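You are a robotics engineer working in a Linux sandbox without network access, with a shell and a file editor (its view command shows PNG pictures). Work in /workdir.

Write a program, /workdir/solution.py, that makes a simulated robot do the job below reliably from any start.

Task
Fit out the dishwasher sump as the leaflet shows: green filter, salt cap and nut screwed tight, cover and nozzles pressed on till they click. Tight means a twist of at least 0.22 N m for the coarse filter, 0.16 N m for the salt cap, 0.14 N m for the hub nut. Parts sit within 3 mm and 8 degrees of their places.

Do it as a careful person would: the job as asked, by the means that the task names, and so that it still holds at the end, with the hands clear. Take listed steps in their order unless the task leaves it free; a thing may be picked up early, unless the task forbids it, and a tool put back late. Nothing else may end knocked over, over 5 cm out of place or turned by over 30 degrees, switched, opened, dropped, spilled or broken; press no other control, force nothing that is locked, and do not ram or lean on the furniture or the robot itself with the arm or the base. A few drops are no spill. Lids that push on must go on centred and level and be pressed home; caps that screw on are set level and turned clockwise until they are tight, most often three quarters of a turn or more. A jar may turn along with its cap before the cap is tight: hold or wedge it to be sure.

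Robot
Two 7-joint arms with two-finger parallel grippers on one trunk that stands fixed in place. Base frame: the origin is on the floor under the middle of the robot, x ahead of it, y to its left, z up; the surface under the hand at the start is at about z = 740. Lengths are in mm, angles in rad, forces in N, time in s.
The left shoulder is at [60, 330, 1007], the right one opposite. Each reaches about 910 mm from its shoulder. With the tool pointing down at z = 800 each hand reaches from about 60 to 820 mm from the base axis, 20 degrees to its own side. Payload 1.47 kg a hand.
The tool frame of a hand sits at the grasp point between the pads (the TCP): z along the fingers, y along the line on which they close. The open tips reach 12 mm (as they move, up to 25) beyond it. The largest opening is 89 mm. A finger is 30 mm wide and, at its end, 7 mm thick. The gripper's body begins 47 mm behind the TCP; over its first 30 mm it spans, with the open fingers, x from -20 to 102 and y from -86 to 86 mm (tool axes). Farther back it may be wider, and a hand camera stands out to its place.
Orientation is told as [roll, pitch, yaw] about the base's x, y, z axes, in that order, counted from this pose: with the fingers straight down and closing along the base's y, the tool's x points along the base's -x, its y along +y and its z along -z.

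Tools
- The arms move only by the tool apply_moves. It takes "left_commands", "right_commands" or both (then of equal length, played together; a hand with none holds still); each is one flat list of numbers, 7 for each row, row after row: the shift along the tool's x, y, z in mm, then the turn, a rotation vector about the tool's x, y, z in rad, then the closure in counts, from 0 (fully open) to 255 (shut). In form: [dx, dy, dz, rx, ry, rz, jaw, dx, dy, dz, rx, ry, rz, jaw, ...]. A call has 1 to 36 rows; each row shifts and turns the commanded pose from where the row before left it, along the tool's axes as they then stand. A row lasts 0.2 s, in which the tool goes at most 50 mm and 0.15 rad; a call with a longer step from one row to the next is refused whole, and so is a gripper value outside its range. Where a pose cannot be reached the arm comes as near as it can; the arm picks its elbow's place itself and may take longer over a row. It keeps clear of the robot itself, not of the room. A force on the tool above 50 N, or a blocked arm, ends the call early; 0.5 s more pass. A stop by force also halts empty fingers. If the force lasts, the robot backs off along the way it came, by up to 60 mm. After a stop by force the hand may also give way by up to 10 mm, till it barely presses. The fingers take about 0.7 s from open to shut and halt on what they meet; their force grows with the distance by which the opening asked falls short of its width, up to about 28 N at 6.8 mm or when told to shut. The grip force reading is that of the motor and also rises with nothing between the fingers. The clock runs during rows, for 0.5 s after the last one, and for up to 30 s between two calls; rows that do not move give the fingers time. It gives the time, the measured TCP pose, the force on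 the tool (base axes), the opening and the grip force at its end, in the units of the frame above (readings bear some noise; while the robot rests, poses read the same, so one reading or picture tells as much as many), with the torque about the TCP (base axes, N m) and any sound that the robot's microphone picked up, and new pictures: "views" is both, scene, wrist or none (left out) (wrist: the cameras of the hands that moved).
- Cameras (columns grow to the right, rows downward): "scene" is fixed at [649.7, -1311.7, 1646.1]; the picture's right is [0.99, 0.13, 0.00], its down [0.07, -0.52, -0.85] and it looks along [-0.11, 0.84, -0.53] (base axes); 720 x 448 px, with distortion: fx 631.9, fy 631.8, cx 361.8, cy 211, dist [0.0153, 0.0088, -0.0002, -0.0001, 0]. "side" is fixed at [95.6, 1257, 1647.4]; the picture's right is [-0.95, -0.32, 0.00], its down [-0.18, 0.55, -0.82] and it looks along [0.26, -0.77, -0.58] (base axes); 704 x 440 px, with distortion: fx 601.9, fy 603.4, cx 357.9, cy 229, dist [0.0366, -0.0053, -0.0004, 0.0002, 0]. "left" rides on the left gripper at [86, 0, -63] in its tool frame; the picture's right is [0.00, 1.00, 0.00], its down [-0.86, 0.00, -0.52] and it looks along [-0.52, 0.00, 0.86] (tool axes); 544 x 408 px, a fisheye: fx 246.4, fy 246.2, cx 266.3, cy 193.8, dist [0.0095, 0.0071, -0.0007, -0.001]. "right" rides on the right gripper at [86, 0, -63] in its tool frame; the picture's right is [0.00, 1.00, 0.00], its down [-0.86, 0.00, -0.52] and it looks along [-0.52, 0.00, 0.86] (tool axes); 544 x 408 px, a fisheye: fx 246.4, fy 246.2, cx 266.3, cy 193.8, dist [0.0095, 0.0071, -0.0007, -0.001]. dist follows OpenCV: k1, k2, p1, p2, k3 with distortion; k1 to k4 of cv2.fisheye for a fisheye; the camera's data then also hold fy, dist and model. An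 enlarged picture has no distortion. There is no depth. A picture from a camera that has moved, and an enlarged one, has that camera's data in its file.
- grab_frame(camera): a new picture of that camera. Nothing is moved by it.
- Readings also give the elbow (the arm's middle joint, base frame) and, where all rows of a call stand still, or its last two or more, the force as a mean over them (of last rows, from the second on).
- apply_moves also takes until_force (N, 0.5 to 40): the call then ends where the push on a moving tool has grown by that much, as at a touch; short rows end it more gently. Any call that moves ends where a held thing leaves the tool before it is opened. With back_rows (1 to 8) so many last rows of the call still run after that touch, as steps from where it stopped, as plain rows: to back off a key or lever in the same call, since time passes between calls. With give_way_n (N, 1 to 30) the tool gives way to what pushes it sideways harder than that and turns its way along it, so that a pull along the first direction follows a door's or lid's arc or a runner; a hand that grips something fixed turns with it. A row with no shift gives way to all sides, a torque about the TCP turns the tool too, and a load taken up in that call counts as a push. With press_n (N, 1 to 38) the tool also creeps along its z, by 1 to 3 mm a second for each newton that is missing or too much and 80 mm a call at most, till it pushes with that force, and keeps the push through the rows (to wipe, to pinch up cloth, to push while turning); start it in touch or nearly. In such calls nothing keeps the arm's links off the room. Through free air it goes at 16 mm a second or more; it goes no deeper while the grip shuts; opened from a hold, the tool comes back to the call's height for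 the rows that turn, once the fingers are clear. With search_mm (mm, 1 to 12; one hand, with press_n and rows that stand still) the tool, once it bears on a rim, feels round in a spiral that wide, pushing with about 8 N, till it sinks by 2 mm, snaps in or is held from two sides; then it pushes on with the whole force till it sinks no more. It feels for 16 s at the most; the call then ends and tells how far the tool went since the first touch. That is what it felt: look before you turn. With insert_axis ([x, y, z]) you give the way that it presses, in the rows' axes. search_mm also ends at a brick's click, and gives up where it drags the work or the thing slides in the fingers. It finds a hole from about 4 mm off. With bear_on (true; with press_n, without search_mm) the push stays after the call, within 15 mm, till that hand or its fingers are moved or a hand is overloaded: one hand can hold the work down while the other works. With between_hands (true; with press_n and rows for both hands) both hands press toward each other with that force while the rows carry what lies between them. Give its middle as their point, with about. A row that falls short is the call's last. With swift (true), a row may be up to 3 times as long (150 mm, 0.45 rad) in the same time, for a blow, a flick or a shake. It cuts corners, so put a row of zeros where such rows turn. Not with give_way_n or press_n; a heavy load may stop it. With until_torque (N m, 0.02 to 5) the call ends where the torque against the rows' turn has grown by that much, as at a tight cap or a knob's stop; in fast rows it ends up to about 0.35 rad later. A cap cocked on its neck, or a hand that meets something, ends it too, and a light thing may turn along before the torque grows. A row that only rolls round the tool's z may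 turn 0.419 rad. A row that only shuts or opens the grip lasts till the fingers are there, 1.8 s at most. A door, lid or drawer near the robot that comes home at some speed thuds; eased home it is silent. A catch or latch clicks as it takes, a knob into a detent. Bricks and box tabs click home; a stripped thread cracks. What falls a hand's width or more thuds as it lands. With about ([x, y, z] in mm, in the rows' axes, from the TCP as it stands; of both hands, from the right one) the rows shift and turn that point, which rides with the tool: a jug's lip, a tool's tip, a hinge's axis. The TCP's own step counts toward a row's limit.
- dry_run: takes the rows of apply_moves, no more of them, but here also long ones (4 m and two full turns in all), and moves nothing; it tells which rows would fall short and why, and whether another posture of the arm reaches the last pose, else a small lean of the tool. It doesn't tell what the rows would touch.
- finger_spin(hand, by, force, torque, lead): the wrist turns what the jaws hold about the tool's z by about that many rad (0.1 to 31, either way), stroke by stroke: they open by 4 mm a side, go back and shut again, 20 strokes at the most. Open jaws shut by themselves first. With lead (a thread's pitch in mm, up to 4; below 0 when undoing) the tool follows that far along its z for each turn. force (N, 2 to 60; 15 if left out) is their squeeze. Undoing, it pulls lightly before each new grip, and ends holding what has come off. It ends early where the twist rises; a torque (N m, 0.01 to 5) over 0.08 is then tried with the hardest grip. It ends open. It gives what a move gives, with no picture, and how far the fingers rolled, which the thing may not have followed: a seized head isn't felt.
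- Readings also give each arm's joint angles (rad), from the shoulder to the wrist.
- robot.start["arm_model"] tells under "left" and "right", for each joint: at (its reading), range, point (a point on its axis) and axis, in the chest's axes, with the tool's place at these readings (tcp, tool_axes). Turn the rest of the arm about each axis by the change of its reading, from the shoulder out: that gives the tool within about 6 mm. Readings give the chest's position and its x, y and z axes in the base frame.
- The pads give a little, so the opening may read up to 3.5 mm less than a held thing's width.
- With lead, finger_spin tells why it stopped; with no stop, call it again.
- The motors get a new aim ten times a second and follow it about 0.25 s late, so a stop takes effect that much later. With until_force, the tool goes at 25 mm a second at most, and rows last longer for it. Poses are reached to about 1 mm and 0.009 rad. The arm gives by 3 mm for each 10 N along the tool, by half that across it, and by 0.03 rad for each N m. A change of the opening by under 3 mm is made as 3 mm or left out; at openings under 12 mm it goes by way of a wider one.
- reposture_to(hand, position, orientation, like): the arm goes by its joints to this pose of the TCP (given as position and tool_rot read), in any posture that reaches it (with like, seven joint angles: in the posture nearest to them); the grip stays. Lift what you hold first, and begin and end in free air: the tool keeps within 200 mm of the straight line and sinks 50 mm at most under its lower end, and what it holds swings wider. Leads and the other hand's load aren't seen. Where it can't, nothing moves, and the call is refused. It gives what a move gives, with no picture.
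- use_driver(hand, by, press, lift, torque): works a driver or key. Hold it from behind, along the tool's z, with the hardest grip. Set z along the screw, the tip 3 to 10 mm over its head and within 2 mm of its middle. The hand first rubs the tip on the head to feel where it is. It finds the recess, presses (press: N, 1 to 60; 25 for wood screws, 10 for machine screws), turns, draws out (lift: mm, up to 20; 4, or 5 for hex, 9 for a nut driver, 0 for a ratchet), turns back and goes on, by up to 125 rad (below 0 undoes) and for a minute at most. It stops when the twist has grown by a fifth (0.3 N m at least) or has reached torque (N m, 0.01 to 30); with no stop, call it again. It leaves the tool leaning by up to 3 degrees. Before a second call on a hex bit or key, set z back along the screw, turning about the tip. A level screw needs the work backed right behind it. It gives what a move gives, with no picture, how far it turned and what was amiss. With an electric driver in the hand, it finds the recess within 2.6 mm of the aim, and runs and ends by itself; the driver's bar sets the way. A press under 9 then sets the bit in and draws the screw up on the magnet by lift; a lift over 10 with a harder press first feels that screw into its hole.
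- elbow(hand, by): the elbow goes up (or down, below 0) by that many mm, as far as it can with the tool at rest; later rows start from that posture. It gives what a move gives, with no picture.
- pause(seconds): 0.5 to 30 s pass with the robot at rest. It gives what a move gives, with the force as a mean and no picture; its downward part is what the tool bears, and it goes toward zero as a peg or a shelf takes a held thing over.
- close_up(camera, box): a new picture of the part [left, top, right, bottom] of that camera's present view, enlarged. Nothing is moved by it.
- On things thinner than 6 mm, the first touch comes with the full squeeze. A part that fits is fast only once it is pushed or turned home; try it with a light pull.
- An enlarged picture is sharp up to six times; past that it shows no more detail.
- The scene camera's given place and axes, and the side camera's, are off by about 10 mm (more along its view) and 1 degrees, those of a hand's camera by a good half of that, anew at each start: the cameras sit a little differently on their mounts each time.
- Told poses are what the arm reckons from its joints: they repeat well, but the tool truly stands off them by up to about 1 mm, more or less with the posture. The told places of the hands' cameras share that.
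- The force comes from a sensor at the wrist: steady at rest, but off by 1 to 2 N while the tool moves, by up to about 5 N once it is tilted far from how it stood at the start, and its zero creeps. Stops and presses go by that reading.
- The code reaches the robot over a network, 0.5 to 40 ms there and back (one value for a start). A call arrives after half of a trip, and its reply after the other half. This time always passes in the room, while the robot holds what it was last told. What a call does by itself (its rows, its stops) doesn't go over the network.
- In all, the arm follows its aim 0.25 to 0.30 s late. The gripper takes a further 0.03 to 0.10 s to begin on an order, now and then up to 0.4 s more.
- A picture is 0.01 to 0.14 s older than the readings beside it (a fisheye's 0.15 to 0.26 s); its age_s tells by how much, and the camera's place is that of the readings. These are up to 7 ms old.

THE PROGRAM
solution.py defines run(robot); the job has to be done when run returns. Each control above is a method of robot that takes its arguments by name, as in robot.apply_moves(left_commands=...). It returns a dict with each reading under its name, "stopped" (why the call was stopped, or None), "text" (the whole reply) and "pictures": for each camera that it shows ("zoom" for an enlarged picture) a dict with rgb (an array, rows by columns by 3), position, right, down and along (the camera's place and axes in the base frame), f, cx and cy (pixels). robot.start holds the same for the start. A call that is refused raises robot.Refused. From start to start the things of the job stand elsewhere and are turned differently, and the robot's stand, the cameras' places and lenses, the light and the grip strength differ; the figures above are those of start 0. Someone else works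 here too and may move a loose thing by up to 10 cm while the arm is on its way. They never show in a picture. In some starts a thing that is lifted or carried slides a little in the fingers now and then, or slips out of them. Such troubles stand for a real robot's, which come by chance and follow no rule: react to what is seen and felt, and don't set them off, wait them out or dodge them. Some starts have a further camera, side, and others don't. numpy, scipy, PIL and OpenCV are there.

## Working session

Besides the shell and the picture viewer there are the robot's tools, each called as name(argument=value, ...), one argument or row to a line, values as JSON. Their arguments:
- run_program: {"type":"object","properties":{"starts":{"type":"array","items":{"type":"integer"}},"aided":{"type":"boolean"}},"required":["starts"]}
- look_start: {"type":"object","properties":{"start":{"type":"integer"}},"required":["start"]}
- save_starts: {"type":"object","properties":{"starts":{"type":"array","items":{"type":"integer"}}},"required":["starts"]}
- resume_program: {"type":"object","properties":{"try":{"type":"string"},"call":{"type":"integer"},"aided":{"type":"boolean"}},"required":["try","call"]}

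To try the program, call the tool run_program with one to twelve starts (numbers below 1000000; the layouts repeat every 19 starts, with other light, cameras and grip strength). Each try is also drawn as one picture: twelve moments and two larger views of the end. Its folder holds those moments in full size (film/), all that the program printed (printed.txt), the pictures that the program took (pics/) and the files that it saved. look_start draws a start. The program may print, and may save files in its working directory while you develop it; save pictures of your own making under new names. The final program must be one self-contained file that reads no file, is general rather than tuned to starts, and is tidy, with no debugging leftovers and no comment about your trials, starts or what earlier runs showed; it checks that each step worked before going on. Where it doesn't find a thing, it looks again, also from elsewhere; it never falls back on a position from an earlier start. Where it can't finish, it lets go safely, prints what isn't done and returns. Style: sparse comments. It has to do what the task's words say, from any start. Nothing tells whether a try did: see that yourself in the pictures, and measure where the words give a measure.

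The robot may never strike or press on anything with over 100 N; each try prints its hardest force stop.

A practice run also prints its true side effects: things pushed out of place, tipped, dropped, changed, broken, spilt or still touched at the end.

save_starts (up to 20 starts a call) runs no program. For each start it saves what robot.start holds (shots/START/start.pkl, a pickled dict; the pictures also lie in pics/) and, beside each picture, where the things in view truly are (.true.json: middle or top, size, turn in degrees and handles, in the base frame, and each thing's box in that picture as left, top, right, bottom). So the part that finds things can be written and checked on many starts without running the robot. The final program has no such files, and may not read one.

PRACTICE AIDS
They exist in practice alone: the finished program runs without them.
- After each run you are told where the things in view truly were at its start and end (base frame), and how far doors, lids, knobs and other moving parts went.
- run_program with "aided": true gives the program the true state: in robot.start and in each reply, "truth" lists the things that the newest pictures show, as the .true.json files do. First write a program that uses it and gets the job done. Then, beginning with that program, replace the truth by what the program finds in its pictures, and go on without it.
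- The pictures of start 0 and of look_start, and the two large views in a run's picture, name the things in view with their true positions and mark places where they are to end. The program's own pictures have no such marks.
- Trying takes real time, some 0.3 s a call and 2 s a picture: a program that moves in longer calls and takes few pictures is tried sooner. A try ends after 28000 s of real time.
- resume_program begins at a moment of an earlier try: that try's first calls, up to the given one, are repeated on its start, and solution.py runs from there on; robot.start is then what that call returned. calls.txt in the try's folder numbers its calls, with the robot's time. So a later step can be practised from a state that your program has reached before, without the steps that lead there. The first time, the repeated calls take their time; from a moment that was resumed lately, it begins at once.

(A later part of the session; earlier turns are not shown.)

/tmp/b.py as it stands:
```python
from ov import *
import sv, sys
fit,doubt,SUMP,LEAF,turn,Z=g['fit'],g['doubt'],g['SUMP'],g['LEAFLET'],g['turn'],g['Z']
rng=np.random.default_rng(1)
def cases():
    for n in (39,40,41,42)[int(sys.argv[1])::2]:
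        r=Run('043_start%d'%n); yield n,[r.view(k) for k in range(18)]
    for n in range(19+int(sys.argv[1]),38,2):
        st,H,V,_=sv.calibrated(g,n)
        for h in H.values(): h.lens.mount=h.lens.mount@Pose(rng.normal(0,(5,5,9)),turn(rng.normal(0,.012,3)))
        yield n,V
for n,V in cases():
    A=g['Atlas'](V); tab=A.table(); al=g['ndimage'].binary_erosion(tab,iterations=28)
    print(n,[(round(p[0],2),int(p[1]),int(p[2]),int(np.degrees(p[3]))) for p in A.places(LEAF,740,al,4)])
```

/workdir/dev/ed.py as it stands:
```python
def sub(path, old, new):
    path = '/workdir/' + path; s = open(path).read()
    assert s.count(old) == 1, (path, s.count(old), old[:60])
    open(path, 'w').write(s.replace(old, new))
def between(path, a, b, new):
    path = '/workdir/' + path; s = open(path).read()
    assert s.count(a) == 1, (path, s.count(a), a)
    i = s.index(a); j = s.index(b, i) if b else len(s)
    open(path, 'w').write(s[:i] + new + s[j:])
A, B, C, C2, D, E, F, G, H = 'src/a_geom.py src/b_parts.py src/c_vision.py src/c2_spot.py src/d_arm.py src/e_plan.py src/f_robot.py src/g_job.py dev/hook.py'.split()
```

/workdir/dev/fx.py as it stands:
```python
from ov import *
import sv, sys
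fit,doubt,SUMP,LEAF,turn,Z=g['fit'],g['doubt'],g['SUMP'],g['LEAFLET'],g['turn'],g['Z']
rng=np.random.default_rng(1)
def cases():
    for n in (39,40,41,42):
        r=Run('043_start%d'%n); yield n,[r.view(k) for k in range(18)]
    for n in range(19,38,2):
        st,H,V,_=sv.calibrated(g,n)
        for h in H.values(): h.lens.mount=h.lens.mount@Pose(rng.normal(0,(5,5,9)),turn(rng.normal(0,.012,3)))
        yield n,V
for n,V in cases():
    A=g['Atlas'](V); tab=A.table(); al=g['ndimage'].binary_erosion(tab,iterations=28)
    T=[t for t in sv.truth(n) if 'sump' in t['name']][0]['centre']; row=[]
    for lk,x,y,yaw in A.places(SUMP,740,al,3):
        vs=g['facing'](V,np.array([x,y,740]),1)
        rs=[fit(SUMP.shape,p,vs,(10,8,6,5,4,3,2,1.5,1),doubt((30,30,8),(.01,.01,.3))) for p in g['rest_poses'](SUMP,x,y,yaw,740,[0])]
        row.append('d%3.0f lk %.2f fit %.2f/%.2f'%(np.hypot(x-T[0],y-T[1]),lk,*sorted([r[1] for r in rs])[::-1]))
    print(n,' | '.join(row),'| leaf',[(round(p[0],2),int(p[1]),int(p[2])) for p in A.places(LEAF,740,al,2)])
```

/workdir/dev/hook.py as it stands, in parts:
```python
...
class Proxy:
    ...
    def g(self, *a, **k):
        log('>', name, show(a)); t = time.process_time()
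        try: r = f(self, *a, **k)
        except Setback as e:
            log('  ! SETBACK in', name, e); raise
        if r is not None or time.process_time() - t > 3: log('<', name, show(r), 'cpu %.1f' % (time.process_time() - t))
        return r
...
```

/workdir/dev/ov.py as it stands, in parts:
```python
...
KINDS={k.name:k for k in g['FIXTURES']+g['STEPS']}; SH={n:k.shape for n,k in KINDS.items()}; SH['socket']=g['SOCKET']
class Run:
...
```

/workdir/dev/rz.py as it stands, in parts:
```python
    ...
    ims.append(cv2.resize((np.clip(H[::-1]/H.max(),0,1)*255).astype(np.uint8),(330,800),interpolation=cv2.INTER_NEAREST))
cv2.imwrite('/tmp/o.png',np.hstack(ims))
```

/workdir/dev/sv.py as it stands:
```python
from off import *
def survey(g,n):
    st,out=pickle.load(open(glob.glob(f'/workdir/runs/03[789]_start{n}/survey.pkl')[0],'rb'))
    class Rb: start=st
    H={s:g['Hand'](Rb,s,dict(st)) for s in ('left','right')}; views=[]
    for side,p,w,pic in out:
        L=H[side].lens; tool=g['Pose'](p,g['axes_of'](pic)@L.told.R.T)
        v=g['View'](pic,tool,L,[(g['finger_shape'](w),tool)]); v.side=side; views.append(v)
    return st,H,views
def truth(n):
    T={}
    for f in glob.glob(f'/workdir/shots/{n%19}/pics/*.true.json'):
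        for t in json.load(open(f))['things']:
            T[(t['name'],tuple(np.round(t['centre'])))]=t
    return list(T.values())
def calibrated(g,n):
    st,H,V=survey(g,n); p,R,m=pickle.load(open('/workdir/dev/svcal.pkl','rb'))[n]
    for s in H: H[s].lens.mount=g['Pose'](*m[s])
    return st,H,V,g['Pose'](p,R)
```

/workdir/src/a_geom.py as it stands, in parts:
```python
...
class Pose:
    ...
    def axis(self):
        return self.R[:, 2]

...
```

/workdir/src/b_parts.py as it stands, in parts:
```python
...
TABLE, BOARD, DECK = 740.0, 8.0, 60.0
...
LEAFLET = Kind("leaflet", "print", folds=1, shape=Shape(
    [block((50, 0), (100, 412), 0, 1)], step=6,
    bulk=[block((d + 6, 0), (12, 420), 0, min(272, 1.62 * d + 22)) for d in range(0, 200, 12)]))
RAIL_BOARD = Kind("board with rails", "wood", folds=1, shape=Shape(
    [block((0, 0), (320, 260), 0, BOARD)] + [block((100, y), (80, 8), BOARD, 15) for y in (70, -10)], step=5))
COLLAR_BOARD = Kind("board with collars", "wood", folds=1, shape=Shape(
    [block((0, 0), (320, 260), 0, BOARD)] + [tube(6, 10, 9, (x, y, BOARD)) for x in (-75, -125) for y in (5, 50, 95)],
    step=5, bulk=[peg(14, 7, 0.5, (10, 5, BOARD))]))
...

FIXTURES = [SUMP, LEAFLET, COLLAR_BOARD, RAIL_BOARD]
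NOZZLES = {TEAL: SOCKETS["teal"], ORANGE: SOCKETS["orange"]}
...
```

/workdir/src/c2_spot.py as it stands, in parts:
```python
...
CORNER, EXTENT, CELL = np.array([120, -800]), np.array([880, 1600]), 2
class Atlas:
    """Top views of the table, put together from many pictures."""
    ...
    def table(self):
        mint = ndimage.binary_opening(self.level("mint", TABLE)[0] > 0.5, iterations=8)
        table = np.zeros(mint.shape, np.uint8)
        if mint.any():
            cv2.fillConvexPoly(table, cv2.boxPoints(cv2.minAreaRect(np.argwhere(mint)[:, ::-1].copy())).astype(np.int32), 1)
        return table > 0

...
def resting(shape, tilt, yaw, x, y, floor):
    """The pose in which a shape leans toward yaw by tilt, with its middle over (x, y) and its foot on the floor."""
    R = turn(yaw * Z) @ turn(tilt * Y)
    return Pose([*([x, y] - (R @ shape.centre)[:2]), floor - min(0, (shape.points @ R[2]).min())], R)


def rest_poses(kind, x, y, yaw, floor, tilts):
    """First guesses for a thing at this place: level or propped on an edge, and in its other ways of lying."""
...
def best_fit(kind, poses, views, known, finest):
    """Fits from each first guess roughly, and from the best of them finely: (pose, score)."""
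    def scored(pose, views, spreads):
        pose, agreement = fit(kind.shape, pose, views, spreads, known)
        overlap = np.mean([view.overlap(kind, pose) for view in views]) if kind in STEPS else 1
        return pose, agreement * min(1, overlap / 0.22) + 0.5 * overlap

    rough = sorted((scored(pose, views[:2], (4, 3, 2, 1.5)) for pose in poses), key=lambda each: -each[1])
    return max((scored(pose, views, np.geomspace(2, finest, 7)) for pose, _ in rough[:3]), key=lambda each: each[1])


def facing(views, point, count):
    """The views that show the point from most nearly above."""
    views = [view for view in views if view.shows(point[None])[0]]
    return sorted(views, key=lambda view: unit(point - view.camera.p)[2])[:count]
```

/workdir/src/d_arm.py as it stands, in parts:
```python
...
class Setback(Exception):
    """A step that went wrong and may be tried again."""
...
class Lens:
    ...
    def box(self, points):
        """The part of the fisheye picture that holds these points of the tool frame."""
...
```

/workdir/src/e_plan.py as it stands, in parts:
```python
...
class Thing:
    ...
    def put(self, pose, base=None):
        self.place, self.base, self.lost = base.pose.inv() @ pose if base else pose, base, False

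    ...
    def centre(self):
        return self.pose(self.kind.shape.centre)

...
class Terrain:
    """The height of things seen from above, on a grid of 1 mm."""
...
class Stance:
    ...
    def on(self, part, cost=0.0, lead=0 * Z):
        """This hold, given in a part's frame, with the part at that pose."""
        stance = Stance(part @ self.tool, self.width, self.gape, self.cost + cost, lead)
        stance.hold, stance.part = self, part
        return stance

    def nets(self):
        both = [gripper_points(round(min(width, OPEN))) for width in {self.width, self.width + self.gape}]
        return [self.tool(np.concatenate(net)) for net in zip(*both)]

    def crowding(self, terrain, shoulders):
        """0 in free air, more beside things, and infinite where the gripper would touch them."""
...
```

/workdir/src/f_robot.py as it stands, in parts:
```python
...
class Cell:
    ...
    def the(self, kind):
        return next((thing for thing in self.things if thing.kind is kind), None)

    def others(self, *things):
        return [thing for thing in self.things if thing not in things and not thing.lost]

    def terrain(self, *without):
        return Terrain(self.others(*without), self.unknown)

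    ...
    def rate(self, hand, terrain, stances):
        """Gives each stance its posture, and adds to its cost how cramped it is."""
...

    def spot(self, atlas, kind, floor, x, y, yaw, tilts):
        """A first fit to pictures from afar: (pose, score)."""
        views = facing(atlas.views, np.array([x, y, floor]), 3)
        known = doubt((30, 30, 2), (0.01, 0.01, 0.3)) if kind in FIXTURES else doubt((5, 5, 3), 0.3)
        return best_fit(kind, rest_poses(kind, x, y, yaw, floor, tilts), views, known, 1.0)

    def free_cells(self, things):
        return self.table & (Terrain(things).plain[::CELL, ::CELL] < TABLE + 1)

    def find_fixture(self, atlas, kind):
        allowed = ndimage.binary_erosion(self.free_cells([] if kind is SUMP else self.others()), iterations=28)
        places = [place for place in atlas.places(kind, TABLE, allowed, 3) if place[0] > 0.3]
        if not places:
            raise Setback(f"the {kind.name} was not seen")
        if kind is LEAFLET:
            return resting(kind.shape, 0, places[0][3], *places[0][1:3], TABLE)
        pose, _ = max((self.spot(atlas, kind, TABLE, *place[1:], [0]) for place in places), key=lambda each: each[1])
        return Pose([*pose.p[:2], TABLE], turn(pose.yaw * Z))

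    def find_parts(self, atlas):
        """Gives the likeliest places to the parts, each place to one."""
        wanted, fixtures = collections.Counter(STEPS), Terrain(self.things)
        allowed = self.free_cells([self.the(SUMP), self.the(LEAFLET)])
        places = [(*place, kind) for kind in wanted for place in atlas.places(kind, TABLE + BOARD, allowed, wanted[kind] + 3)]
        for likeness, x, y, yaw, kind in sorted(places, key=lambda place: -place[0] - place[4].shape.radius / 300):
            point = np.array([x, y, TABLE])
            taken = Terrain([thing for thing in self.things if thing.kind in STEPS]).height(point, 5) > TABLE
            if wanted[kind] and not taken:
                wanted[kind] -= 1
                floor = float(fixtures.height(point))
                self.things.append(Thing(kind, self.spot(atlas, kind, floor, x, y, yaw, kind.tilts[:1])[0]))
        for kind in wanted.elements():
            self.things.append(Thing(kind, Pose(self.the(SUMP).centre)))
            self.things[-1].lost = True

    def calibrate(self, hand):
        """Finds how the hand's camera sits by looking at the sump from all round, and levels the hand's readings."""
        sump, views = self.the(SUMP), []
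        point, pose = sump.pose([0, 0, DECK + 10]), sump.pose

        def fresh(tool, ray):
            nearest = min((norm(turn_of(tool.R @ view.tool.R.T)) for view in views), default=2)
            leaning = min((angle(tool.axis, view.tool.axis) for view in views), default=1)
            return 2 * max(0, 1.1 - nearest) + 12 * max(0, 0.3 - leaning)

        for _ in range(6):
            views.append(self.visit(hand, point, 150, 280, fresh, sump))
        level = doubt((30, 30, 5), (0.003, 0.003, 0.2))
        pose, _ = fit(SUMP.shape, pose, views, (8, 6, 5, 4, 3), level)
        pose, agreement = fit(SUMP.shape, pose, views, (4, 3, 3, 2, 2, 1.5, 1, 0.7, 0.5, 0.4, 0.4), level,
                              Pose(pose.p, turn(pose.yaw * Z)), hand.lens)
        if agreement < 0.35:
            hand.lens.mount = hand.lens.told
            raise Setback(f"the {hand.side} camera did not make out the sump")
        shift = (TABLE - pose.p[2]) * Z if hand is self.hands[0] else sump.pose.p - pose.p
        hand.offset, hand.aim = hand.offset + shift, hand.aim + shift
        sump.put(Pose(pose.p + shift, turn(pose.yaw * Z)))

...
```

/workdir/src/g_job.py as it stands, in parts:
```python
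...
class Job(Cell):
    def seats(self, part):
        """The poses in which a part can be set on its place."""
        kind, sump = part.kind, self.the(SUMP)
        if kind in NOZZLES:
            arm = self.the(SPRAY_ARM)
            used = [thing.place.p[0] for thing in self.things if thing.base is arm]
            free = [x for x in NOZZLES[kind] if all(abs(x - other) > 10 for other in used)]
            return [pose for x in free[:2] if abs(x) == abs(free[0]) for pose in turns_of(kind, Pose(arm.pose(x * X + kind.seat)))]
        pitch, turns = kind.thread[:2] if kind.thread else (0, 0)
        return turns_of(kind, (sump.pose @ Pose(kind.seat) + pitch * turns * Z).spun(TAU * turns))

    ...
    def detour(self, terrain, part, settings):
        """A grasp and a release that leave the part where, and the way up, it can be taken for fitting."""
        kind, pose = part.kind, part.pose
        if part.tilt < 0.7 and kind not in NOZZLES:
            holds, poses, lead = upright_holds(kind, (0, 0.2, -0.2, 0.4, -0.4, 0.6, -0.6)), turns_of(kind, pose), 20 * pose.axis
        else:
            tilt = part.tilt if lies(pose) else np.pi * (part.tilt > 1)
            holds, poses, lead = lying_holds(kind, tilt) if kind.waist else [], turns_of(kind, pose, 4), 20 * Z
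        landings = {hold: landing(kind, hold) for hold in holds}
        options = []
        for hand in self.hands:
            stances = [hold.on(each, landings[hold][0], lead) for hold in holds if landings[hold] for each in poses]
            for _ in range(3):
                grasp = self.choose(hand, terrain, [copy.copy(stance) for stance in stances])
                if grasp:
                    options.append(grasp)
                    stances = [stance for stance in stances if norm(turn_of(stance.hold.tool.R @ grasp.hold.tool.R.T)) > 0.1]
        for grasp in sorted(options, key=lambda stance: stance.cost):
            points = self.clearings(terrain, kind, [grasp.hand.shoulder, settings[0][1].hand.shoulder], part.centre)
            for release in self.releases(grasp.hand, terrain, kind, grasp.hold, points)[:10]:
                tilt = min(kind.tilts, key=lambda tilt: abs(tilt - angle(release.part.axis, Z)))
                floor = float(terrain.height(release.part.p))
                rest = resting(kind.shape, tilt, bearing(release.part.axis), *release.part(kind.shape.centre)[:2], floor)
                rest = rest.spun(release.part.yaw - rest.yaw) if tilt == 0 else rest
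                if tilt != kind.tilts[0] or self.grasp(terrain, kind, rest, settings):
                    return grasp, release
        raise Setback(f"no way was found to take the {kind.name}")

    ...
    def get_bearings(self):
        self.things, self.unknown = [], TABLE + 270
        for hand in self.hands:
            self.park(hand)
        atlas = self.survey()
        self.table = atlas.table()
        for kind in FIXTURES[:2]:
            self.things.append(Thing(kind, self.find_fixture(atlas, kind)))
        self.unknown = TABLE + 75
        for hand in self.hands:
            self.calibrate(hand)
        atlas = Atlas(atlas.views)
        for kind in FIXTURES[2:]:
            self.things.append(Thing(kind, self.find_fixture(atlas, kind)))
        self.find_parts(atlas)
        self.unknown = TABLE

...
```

```bash
cd /workdir; ./py - <<'EOF'
from ed import *
between(F, '    def spot(', '    def find_parts(', '''    def spot(self, atlas, kind, floor, x, y, yaw, tilts):
        """A first fit to pictures from afar: (pose, score)."""
        views = facing(atlas.views, np.array([x, y, floor]), 1 if kind is SUMP else 3)
        known = doubt((30, 30, 8 if kind is SUMP else 2), (0.01, 0.01, 0.3)) if kind in FIXTURES else doubt((5, 5, 3), 0.3)
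        return best_fit(kind, rest_poses(kind, x, y, yaw, floor, tilts), views, known, 1.0)

    def free_cells(self, things):
        return self.table & (Terrain(things).plain[::CELL, ::CELL] < TABLE + 1)

    def find_fixture(self, atlas, kind):
        allowed = self.table & ~ndimage.binary_dilation(self.table & ~self.free_cells(self.others(self.the(kind))), iterations=28)
        places = [place for place in atlas.places(kind, TABLE, allowed, 1 if kind is LEAFLET else 3) if place[0] > 0.3]
        if not places:
            raise Setback(f"the {kind.name} was not seen")
        if kind is LEAFLET:
            return resting(kind.shape, 0, places[0][3], *places[0][1:3], TABLE)
        fits = [(likeness, *self.spot(atlas, kind, TABLE, *place, [0])) for likeness, *place in places]
        pose = max(fits, key=lambda each: 0.3 * each[0] + each[2])[1]
        return Pose([*pose.p[:2], TABLE], turn(pose.yaw * Z))

''')
between(F, '        level = doubt((30, 30, 5)', '        shift = (TABLE', '''        level, lens = doubt((30, 30, 5), (0.003, 0.003, 0.2)), hand.lens
        for start in (0 * Z, 10 * Z, -10 * Z, 8 * X, -8 * X, 8 * Y, -8 * Y):
            lens.mount = lens.told @ Pose(start)
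            pose, _ = fit(SUMP.shape, sump.pose, views, np.geomspace(14, 5, 11), level, None, lens)
            pose, agreement = fit(SUMP.shape, pose, views, np.geomspace(4, 0.4, 11), level, Pose(pose.p, turn(pose.yaw * Z)), lens)
            if agreement > 0.48:
                break
        else:
            lens.mount = lens.told
            raise Setback(f"the {hand.side} camera did not make out the sump")
''')
sub(F, "point, pose = sump.pose([0, 0, DECK + 10]), sump.pose", "point = sump.pose([0, 0, DECK + 10])")
sub(B, "FIXTURES = [SUMP, LEAFLET, COLLAR_BOARD, RAIL_BOARD]", "BOARDS = [COLLAR_BOARD, RAIL_BOARD]\nFIXTURES = [SUMP, *BOARDS, LEAFLET]")
sub(G, '''        for kind in FIXTURES[:2]:
''', '''        for kind in FIXTURES:
''')
sub(G, '''        atlas = Atlas(atlas.views)
        for kind in FIXTURES[2:]:
''', '''        atlas, self.things = Atlas(atlas.views), [self.the(SUMP), self.the(LEAFLET)]
        for kind in BOARDS:
''')
EOF
python3 - <<'EOF'
s=open('/workdir/dev/fx.py').read()
i=s.index('for n,V in cases():')
open('/tmp/b.py','w').write(s[:i].replace('range(19,38,2)','range(19+int(sys.argv[1]),38,2)').replace('(39,40,41,42)','(39,40,41,42)[int(sys.argv[1])::2]')+'''for n,V in cases():
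    A=g['Atlas'](V); J=g['Job'].__new__(g['Job']); J.things=[]; J.table=A.table(); J.unknown=740
    for k in g['FIXTURES']:
        if k is LEAF:
            al=J.table & ~g['ndimage'].binary_dilation(J.table & ~J.free_cells(J.things), iterations=28); pl=A.places(LEAF,740,al,2)
        J.things.append(g['Thing'](k,J.find_fixture(A,k)))
    print(n,[(int(t.pose.p[0]),int(t.pose.p[1]),int(np.degrees(t.pose.yaw))) for t in J.things],[(round(p[0],2),int(p[1]),int(p[2])) for p in pl])
''')
EOF
(./py /tmp/b.py 0 > /tmp/b0.txt & ./py /tmp/b.py 1 > /tmp/b1.txt; wait); cat /tmp/b0.txt /tmp/b1.txt | sort -n
```

```text
Still running in the background as job /tmp/bash_jobs.1000/5ef89248e3c8 (pid 6016).
```

```bash
cd /workdir; cat /tmp/bash_jobs.1000/5ef89248e3c8/stdout; tail -3 /tmp/bash_jobs.1000/5ef89248e3c8/stderr; awk '$1>=800 && $1<=812' runs/043_start41/log.txt | grep -v "      \. " | cut -c1-200
```

```text
19 [(537, 116, -89), (516, -243, -4), (529, 437, 1), (742, 86, -9)] [(1.5, 792, 78), (0.95, 764, -90)]
20 [(512, 24, -91), (502, -313, 0), (524, 302, 3), (740, -16, -6)] [(1.37, 790, -22), (0.86, 768, -192)]
21 [(508, 70, -94), (518, -282, -1), (496, 396, -2), (736, 65, 0)] [(1.51, 786, 66), (0.94, 784, 236)]
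22 [(486, 75, -88), (450, -256, 0), (447, 375, 4), (682, 45, 7)] [(1.43, 732, 52), (0.87, 758, -116)]
23 [(631, -83, 176), (601, -387, 0), (592, 205, -11), (818, -49, 4)] [(1.21, 868, -46), (0.68, 880, -216)]
24 [(396, -85, 89), (388, -433, 1), (400, 238, -4), (628, -111, -9)] [(1.53, 678, -120), (0.89, 708, 50)]
25 [(421, -10, 85), (411, -303, 1), (385, 335, 3), (628, 36, 2)] [(1.55, 678, 38), (0.98, 672, 208)]
26 [(586, 38, 91), (593, -262, 0), (591, 397, -6), (786, -9, 2)] [(1.51, 836, -8), (0.9, 830, 162)]
27 [(488, 75, -28), (452, -282, 2), (463, 383, 0), (694, 30, -2)] [(1.14, 744, 28), (0.71, 736, -142)]
28 [(548, 154, -90), (513, -207, 0), (503, 436, -2), (702, 48, -2)] [(1.29, 752, 46), (0.87, 776, 214)]
29 [(471, -7, -3), (441, 265, -1), (816, -16, 93), (698, -241, 4)] [(0.82, 748, -238), (0.63, 356, -268)]
30 [(551, -73, -86), (516, -426, 1), (504, 230, 0), (752, -66, -4)] [(1.14, 802, -70), (0.73, 788, -240)]
31 [(527, 1, -89), (502, -355, -3), (491, 335, -4), (714, 26, -2)] [(1.49, 764, 24), (0.97, 756, -146)]
32 [(596, -15, 14), (599, -322, 0), (629, 370, 0), (830, -13, -1)] [(1.12, 880, -14), (0.65, 876, -184)]
33 [(474, 69, -122), (504, -258, 3), (495, 405, 3), (731, 95, 12)] [(1.29, 780, 106), (0.76, 816, -60)]
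34 [(526, 116, -90), (500, -198, 3), (500, 430, 0), (694, 144, -2)] [(1.33, 744, 142), (0.81, 752, 312)]
35 [(605, -84, -111), (573, -432, -1), (537, 262, -2), (774, -111, -1)] [(1.42, 824, -112), (0.89, 828, 58)]
36 [(578, -36, -90), (571, -367, 2), (560, 248, 1), (780, -80, -4)] [(1.37, 830, -84), (0.81, 820, -254)]
37 [(582, 0, 87), (556, -356, 0), (544, 290, 0), (762, -49, -2)] [(1.45, 812, -52), (0.92, 804, -222)]
39 [(505, 19, -90), (501, -301, 0), (518, 300, 2), (734, -2, -6)] [(1.49, 784, -8), (0.97, 764, -182)]
40 [(517, 64, -94), (517, -285, -2), (873, 107, -89), (740, -110, 0)] [(0.97, 790, -110), (0.79, 414, -94)]
41 [(497, 81, -88), (457, -254, 0), (458, 382, 4), (692, 44, 9)] [(1.68, 742, 52), (1.03, 716, 220)]
42 [(655, -99, 176), (626, -404, 0), (592, 213, -11), (832, -42, 7)] [(0.93, 882, -36), (0.72, 514, -216)]
 801 1061.9     fit#141 sight_sump sump v [130] score 0.60 [492.43  79.6  740.21] tilt 0.0>-50 yaw -89.3 moved [-0.12 -0.34 -0.19] [ 0.03  0.03 -0.09]
 802 1061.9     fit#142 inspect hub nut v [131] score 0.76 [540.36  80.28 861.65] tilt 0.8>-11 yaw 29.7 moved [0.04 0.06 0.44] [ 0.14  0.81 -1.47]
 802 1061.9 ===== teal nozzle cpu 105
 802 1061.9 > study right teal nozzle
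 811 1070.5     fit#143 study teal nozzle v [132, 133] score 1.16 [580.9  -48.94 750.03] tilt 90.3>-5 yaw -127.1 moved [ 0.1  -0.32  0.76] [49.38 -0.42  0.71]
 811 1070.5     fit#144 settle teal nozzle v [132, 133] score 0.74 [580.89 -48.93 749.97] tilt 90.1>-5 yaw -105.1 moved [-0.    0.01  0.95] [0.01 0.08 0.01]
 811 1070.5 < study True cpu 0.7
 811 1070.5 > settings  teal nozzle
 811 1070.5 < settings  cpu 0.3
 811 1070.5 > detour  teal nozzle 
 811 1070.5   ! SETBACK in detour no way was found to take the teal nozzle
 811 1070.5 > withdraw 
 812 1076.9 > regain 
```

```bash
cd /workdir; ./py - <<'EOF'
from ed import *
between(F, '    def find_fixture(', '    def find_parts(', '''    def find_fixture(self, atlas, kind):
        allowed = ndimage.binary_erosion(self.free_cells([] if kind is SUMP else self.others()), iterations=28)
        if kind is LEAFLET:
            allowed = np.outer(atlas.xs > self.the(SUMP).centre[0] + 150, np.ones(len(atlas.ys), bool))
        places = [place for place in atlas.places(kind, TABLE, allowed, 3) if place[0] > 0.3]
        if not places:
            raise Setback(f"the {kind.name} was not seen")
        if kind is LEAFLET:
            return resting(kind.shape, 0, places[0][3], *places[0][1:3], TABLE)
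        fits = [(likeness, *self.spot(atlas, kind, TABLE, *place, [0])) for likeness, *place in places if likeness > 0.6 * places[0][0]]
        pose = max(fits, key=lambda each: 0.3 * each[0] + each[2])[1]
        return Pose([*pose.p[:2], TABLE], turn(pose.yaw * Z))

''')
sub(B, "BOARDS = [COLLAR_BOARD, RAIL_BOARD]\nFIXTURES = [SUMP, *BOARDS, LEAFLET]", "FIXTURES = [SUMP, LEAFLET, COLLAR_BOARD, RAIL_BOARD]")
sub(G, '''        for kind in FIXTURES:
''', '''        for kind in FIXTURES[:2]:
''')
sub(G, '''        atlas, self.things = Atlas(atlas.views), [self.the(SUMP), self.the(LEAFLET)]
        for kind in BOARDS:
''', '''        atlas = Atlas(atlas.views)
        for kind in FIXTURES[2:]:
''')
sub(C2, '''    rough = sorted((scored(pose, views[:2], (4, 3, 2, 1.5)) for pose in poses), key=lambda each: -each[1])
''', '''    spreads = (10, 8, 6, 5, 4, 3, 2, 1.5) if kind is SUMP else (4, 3, 2, 1.5)
    rough = sorted((scored(pose, views[:2], spreads) for pose in poses), key=lambda each: -each[1])
''')
EOF
cat > dev/st.py <<'EOF'
from ov import *
np.set_printoptions(precision=1,suppress=True,linewidth=200)
def job(name,k=-1):
    r=Run(name); s=r.states[k]
    class Rb: start=r.start
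    J=g['Job'](Rb); J.table=s['table']; J.unknown=740
    J.things=[g['Thing'](KINDS[n],Pose(*p)) for n,p,_,_ in s['things']]
    for t,(_,_,b,lost) in zip(J.things,s['things']): t.base,t.lost=None if b is None else J.things[b],lost
    for h,(told,mount,offset,jaw) in zip(J.hands,s['hands']): h.lens.mount=Pose(*mount)
    return r,J
def topview(J,out,stances=(),box=(150,950,-700,700),scale=1):
    t=J.terrain().plain; im=cv2.applyColorMap(np.clip((t-735)*1.7,0,255).astype(np.uint8),cv2.COLORMAP_TURBO)
    for s in stances:
        for P in np.concatenate(s.nets()): im[int(P[0]-120),int(P[1]+800)]=255
    im=im[box[0]-120:box[1]-120,box[2]+800:box[3]+800][::-1,::-1]
    cv2.imwrite(out,cv2.resize(im,None,fx=scale,fy=scale,interpolation=cv2.INTER_NEAREST))
EOF
cat > /tmp/d.py <<'EOF'
from st import *
import collections
r,J=job('043_start41'); part=min((t for t in J.things if t.kind.name=='teal nozzle'),key=lambda t:np.hypot(*(t.centre[:2]-[592,-49])))
part.put(Pose(*r.fits[144]['pose'])); T=J.terrain(part); Z=g['Z']; k=part.kind
holds=g['lying_holds'](k,part.tilt); print(len(holds))
L={h:g['landing'](k,h) for h in holds}; print(sum(v is not None for v in L.values()))
pose=g['turns_of'](k,part.pose,4)[0]
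for lead in (20*Z,0*Z):
  ok=[]
  for h in holds:
    s=h.on(pose,0,lead)
    if s.crowding(T,[x.shoulder for x in J.hands])<np.inf: ok.append((h,s))
  print(len(ok),collections.Counter((h.width,tuple(s.tool.axis.round(1)),s.tool.R[2,0]>0,L[h] is not None) for h,s in ok))
  for hand in J.hands:
    S=[s for h,s in ok]; [setattr(s,'cost',0) for s in S]; J.rate(hand,T,S); print(hand.side,sum(s.cost<np.inf for s in S))
topview(J,'/tmp/o.png',box=(400,850,-350,250),scale=1.5)
EOF
./py /tmp/d.py | sed 's/np.float64//g; s/np.True_/T/g; s/np.False_/F/g'
```

```text
1560
1178
2 Counter({(18, ((-0.2), (0.0), (-1.0)), F, True): 2})
left 0
right 0
2 Counter({(18, ((-0.2), (0.0), (-1.0)), F, True): 2})
left 0
right 0
```

View /tmp/o.png

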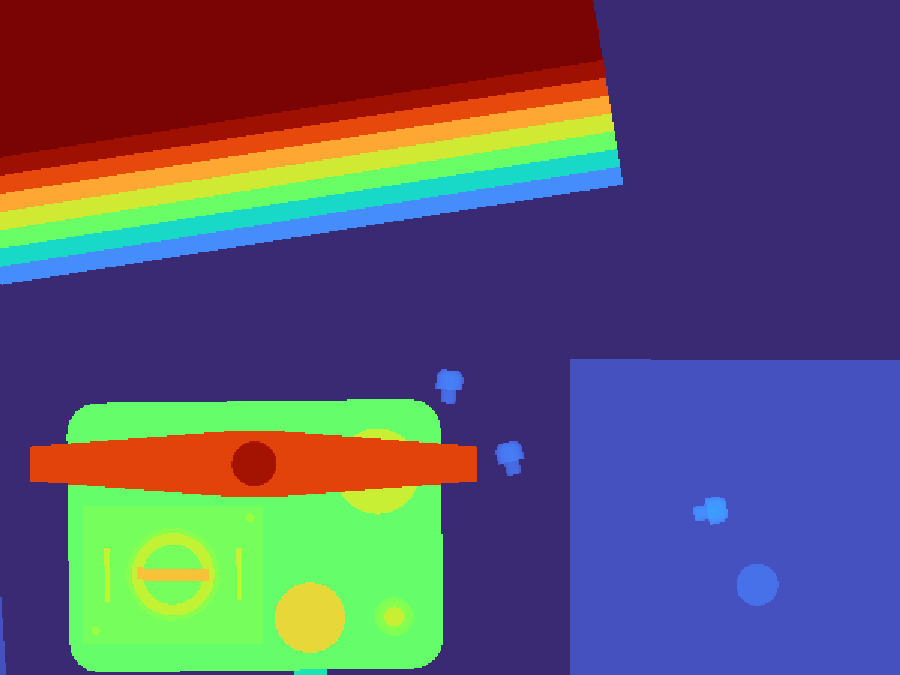

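```bash
cd /workdir && ls && wc -l src/* && cat mk.sh
```

```text
__pycache__
build.sh
dev
mk.sh
pics
py
runs
shots
solution.py
src
start0
  220 src/a_geom.py
   93 src/b_parts.py
  118 src/c2_spot.py
  152 src/c_vision.py
  311 src/d_arm.py
  161 src/e_plan.py
  242 src/f_robot.py
  496 src/g_job.py
 1793 total
#!/bin/sh
# mk.sh [final] : builds solution.py
cd /workdir
F="src/a_geom.py src/b_parts.py src/c_vision.py src/c2_spot.py src/d_arm.py src/e_plan.py src/f_robot.py src/g_job.py"
if [ "$1" = final ]; then ./build.sh $F; else ./build.sh $F dev/hook.py; fi
```

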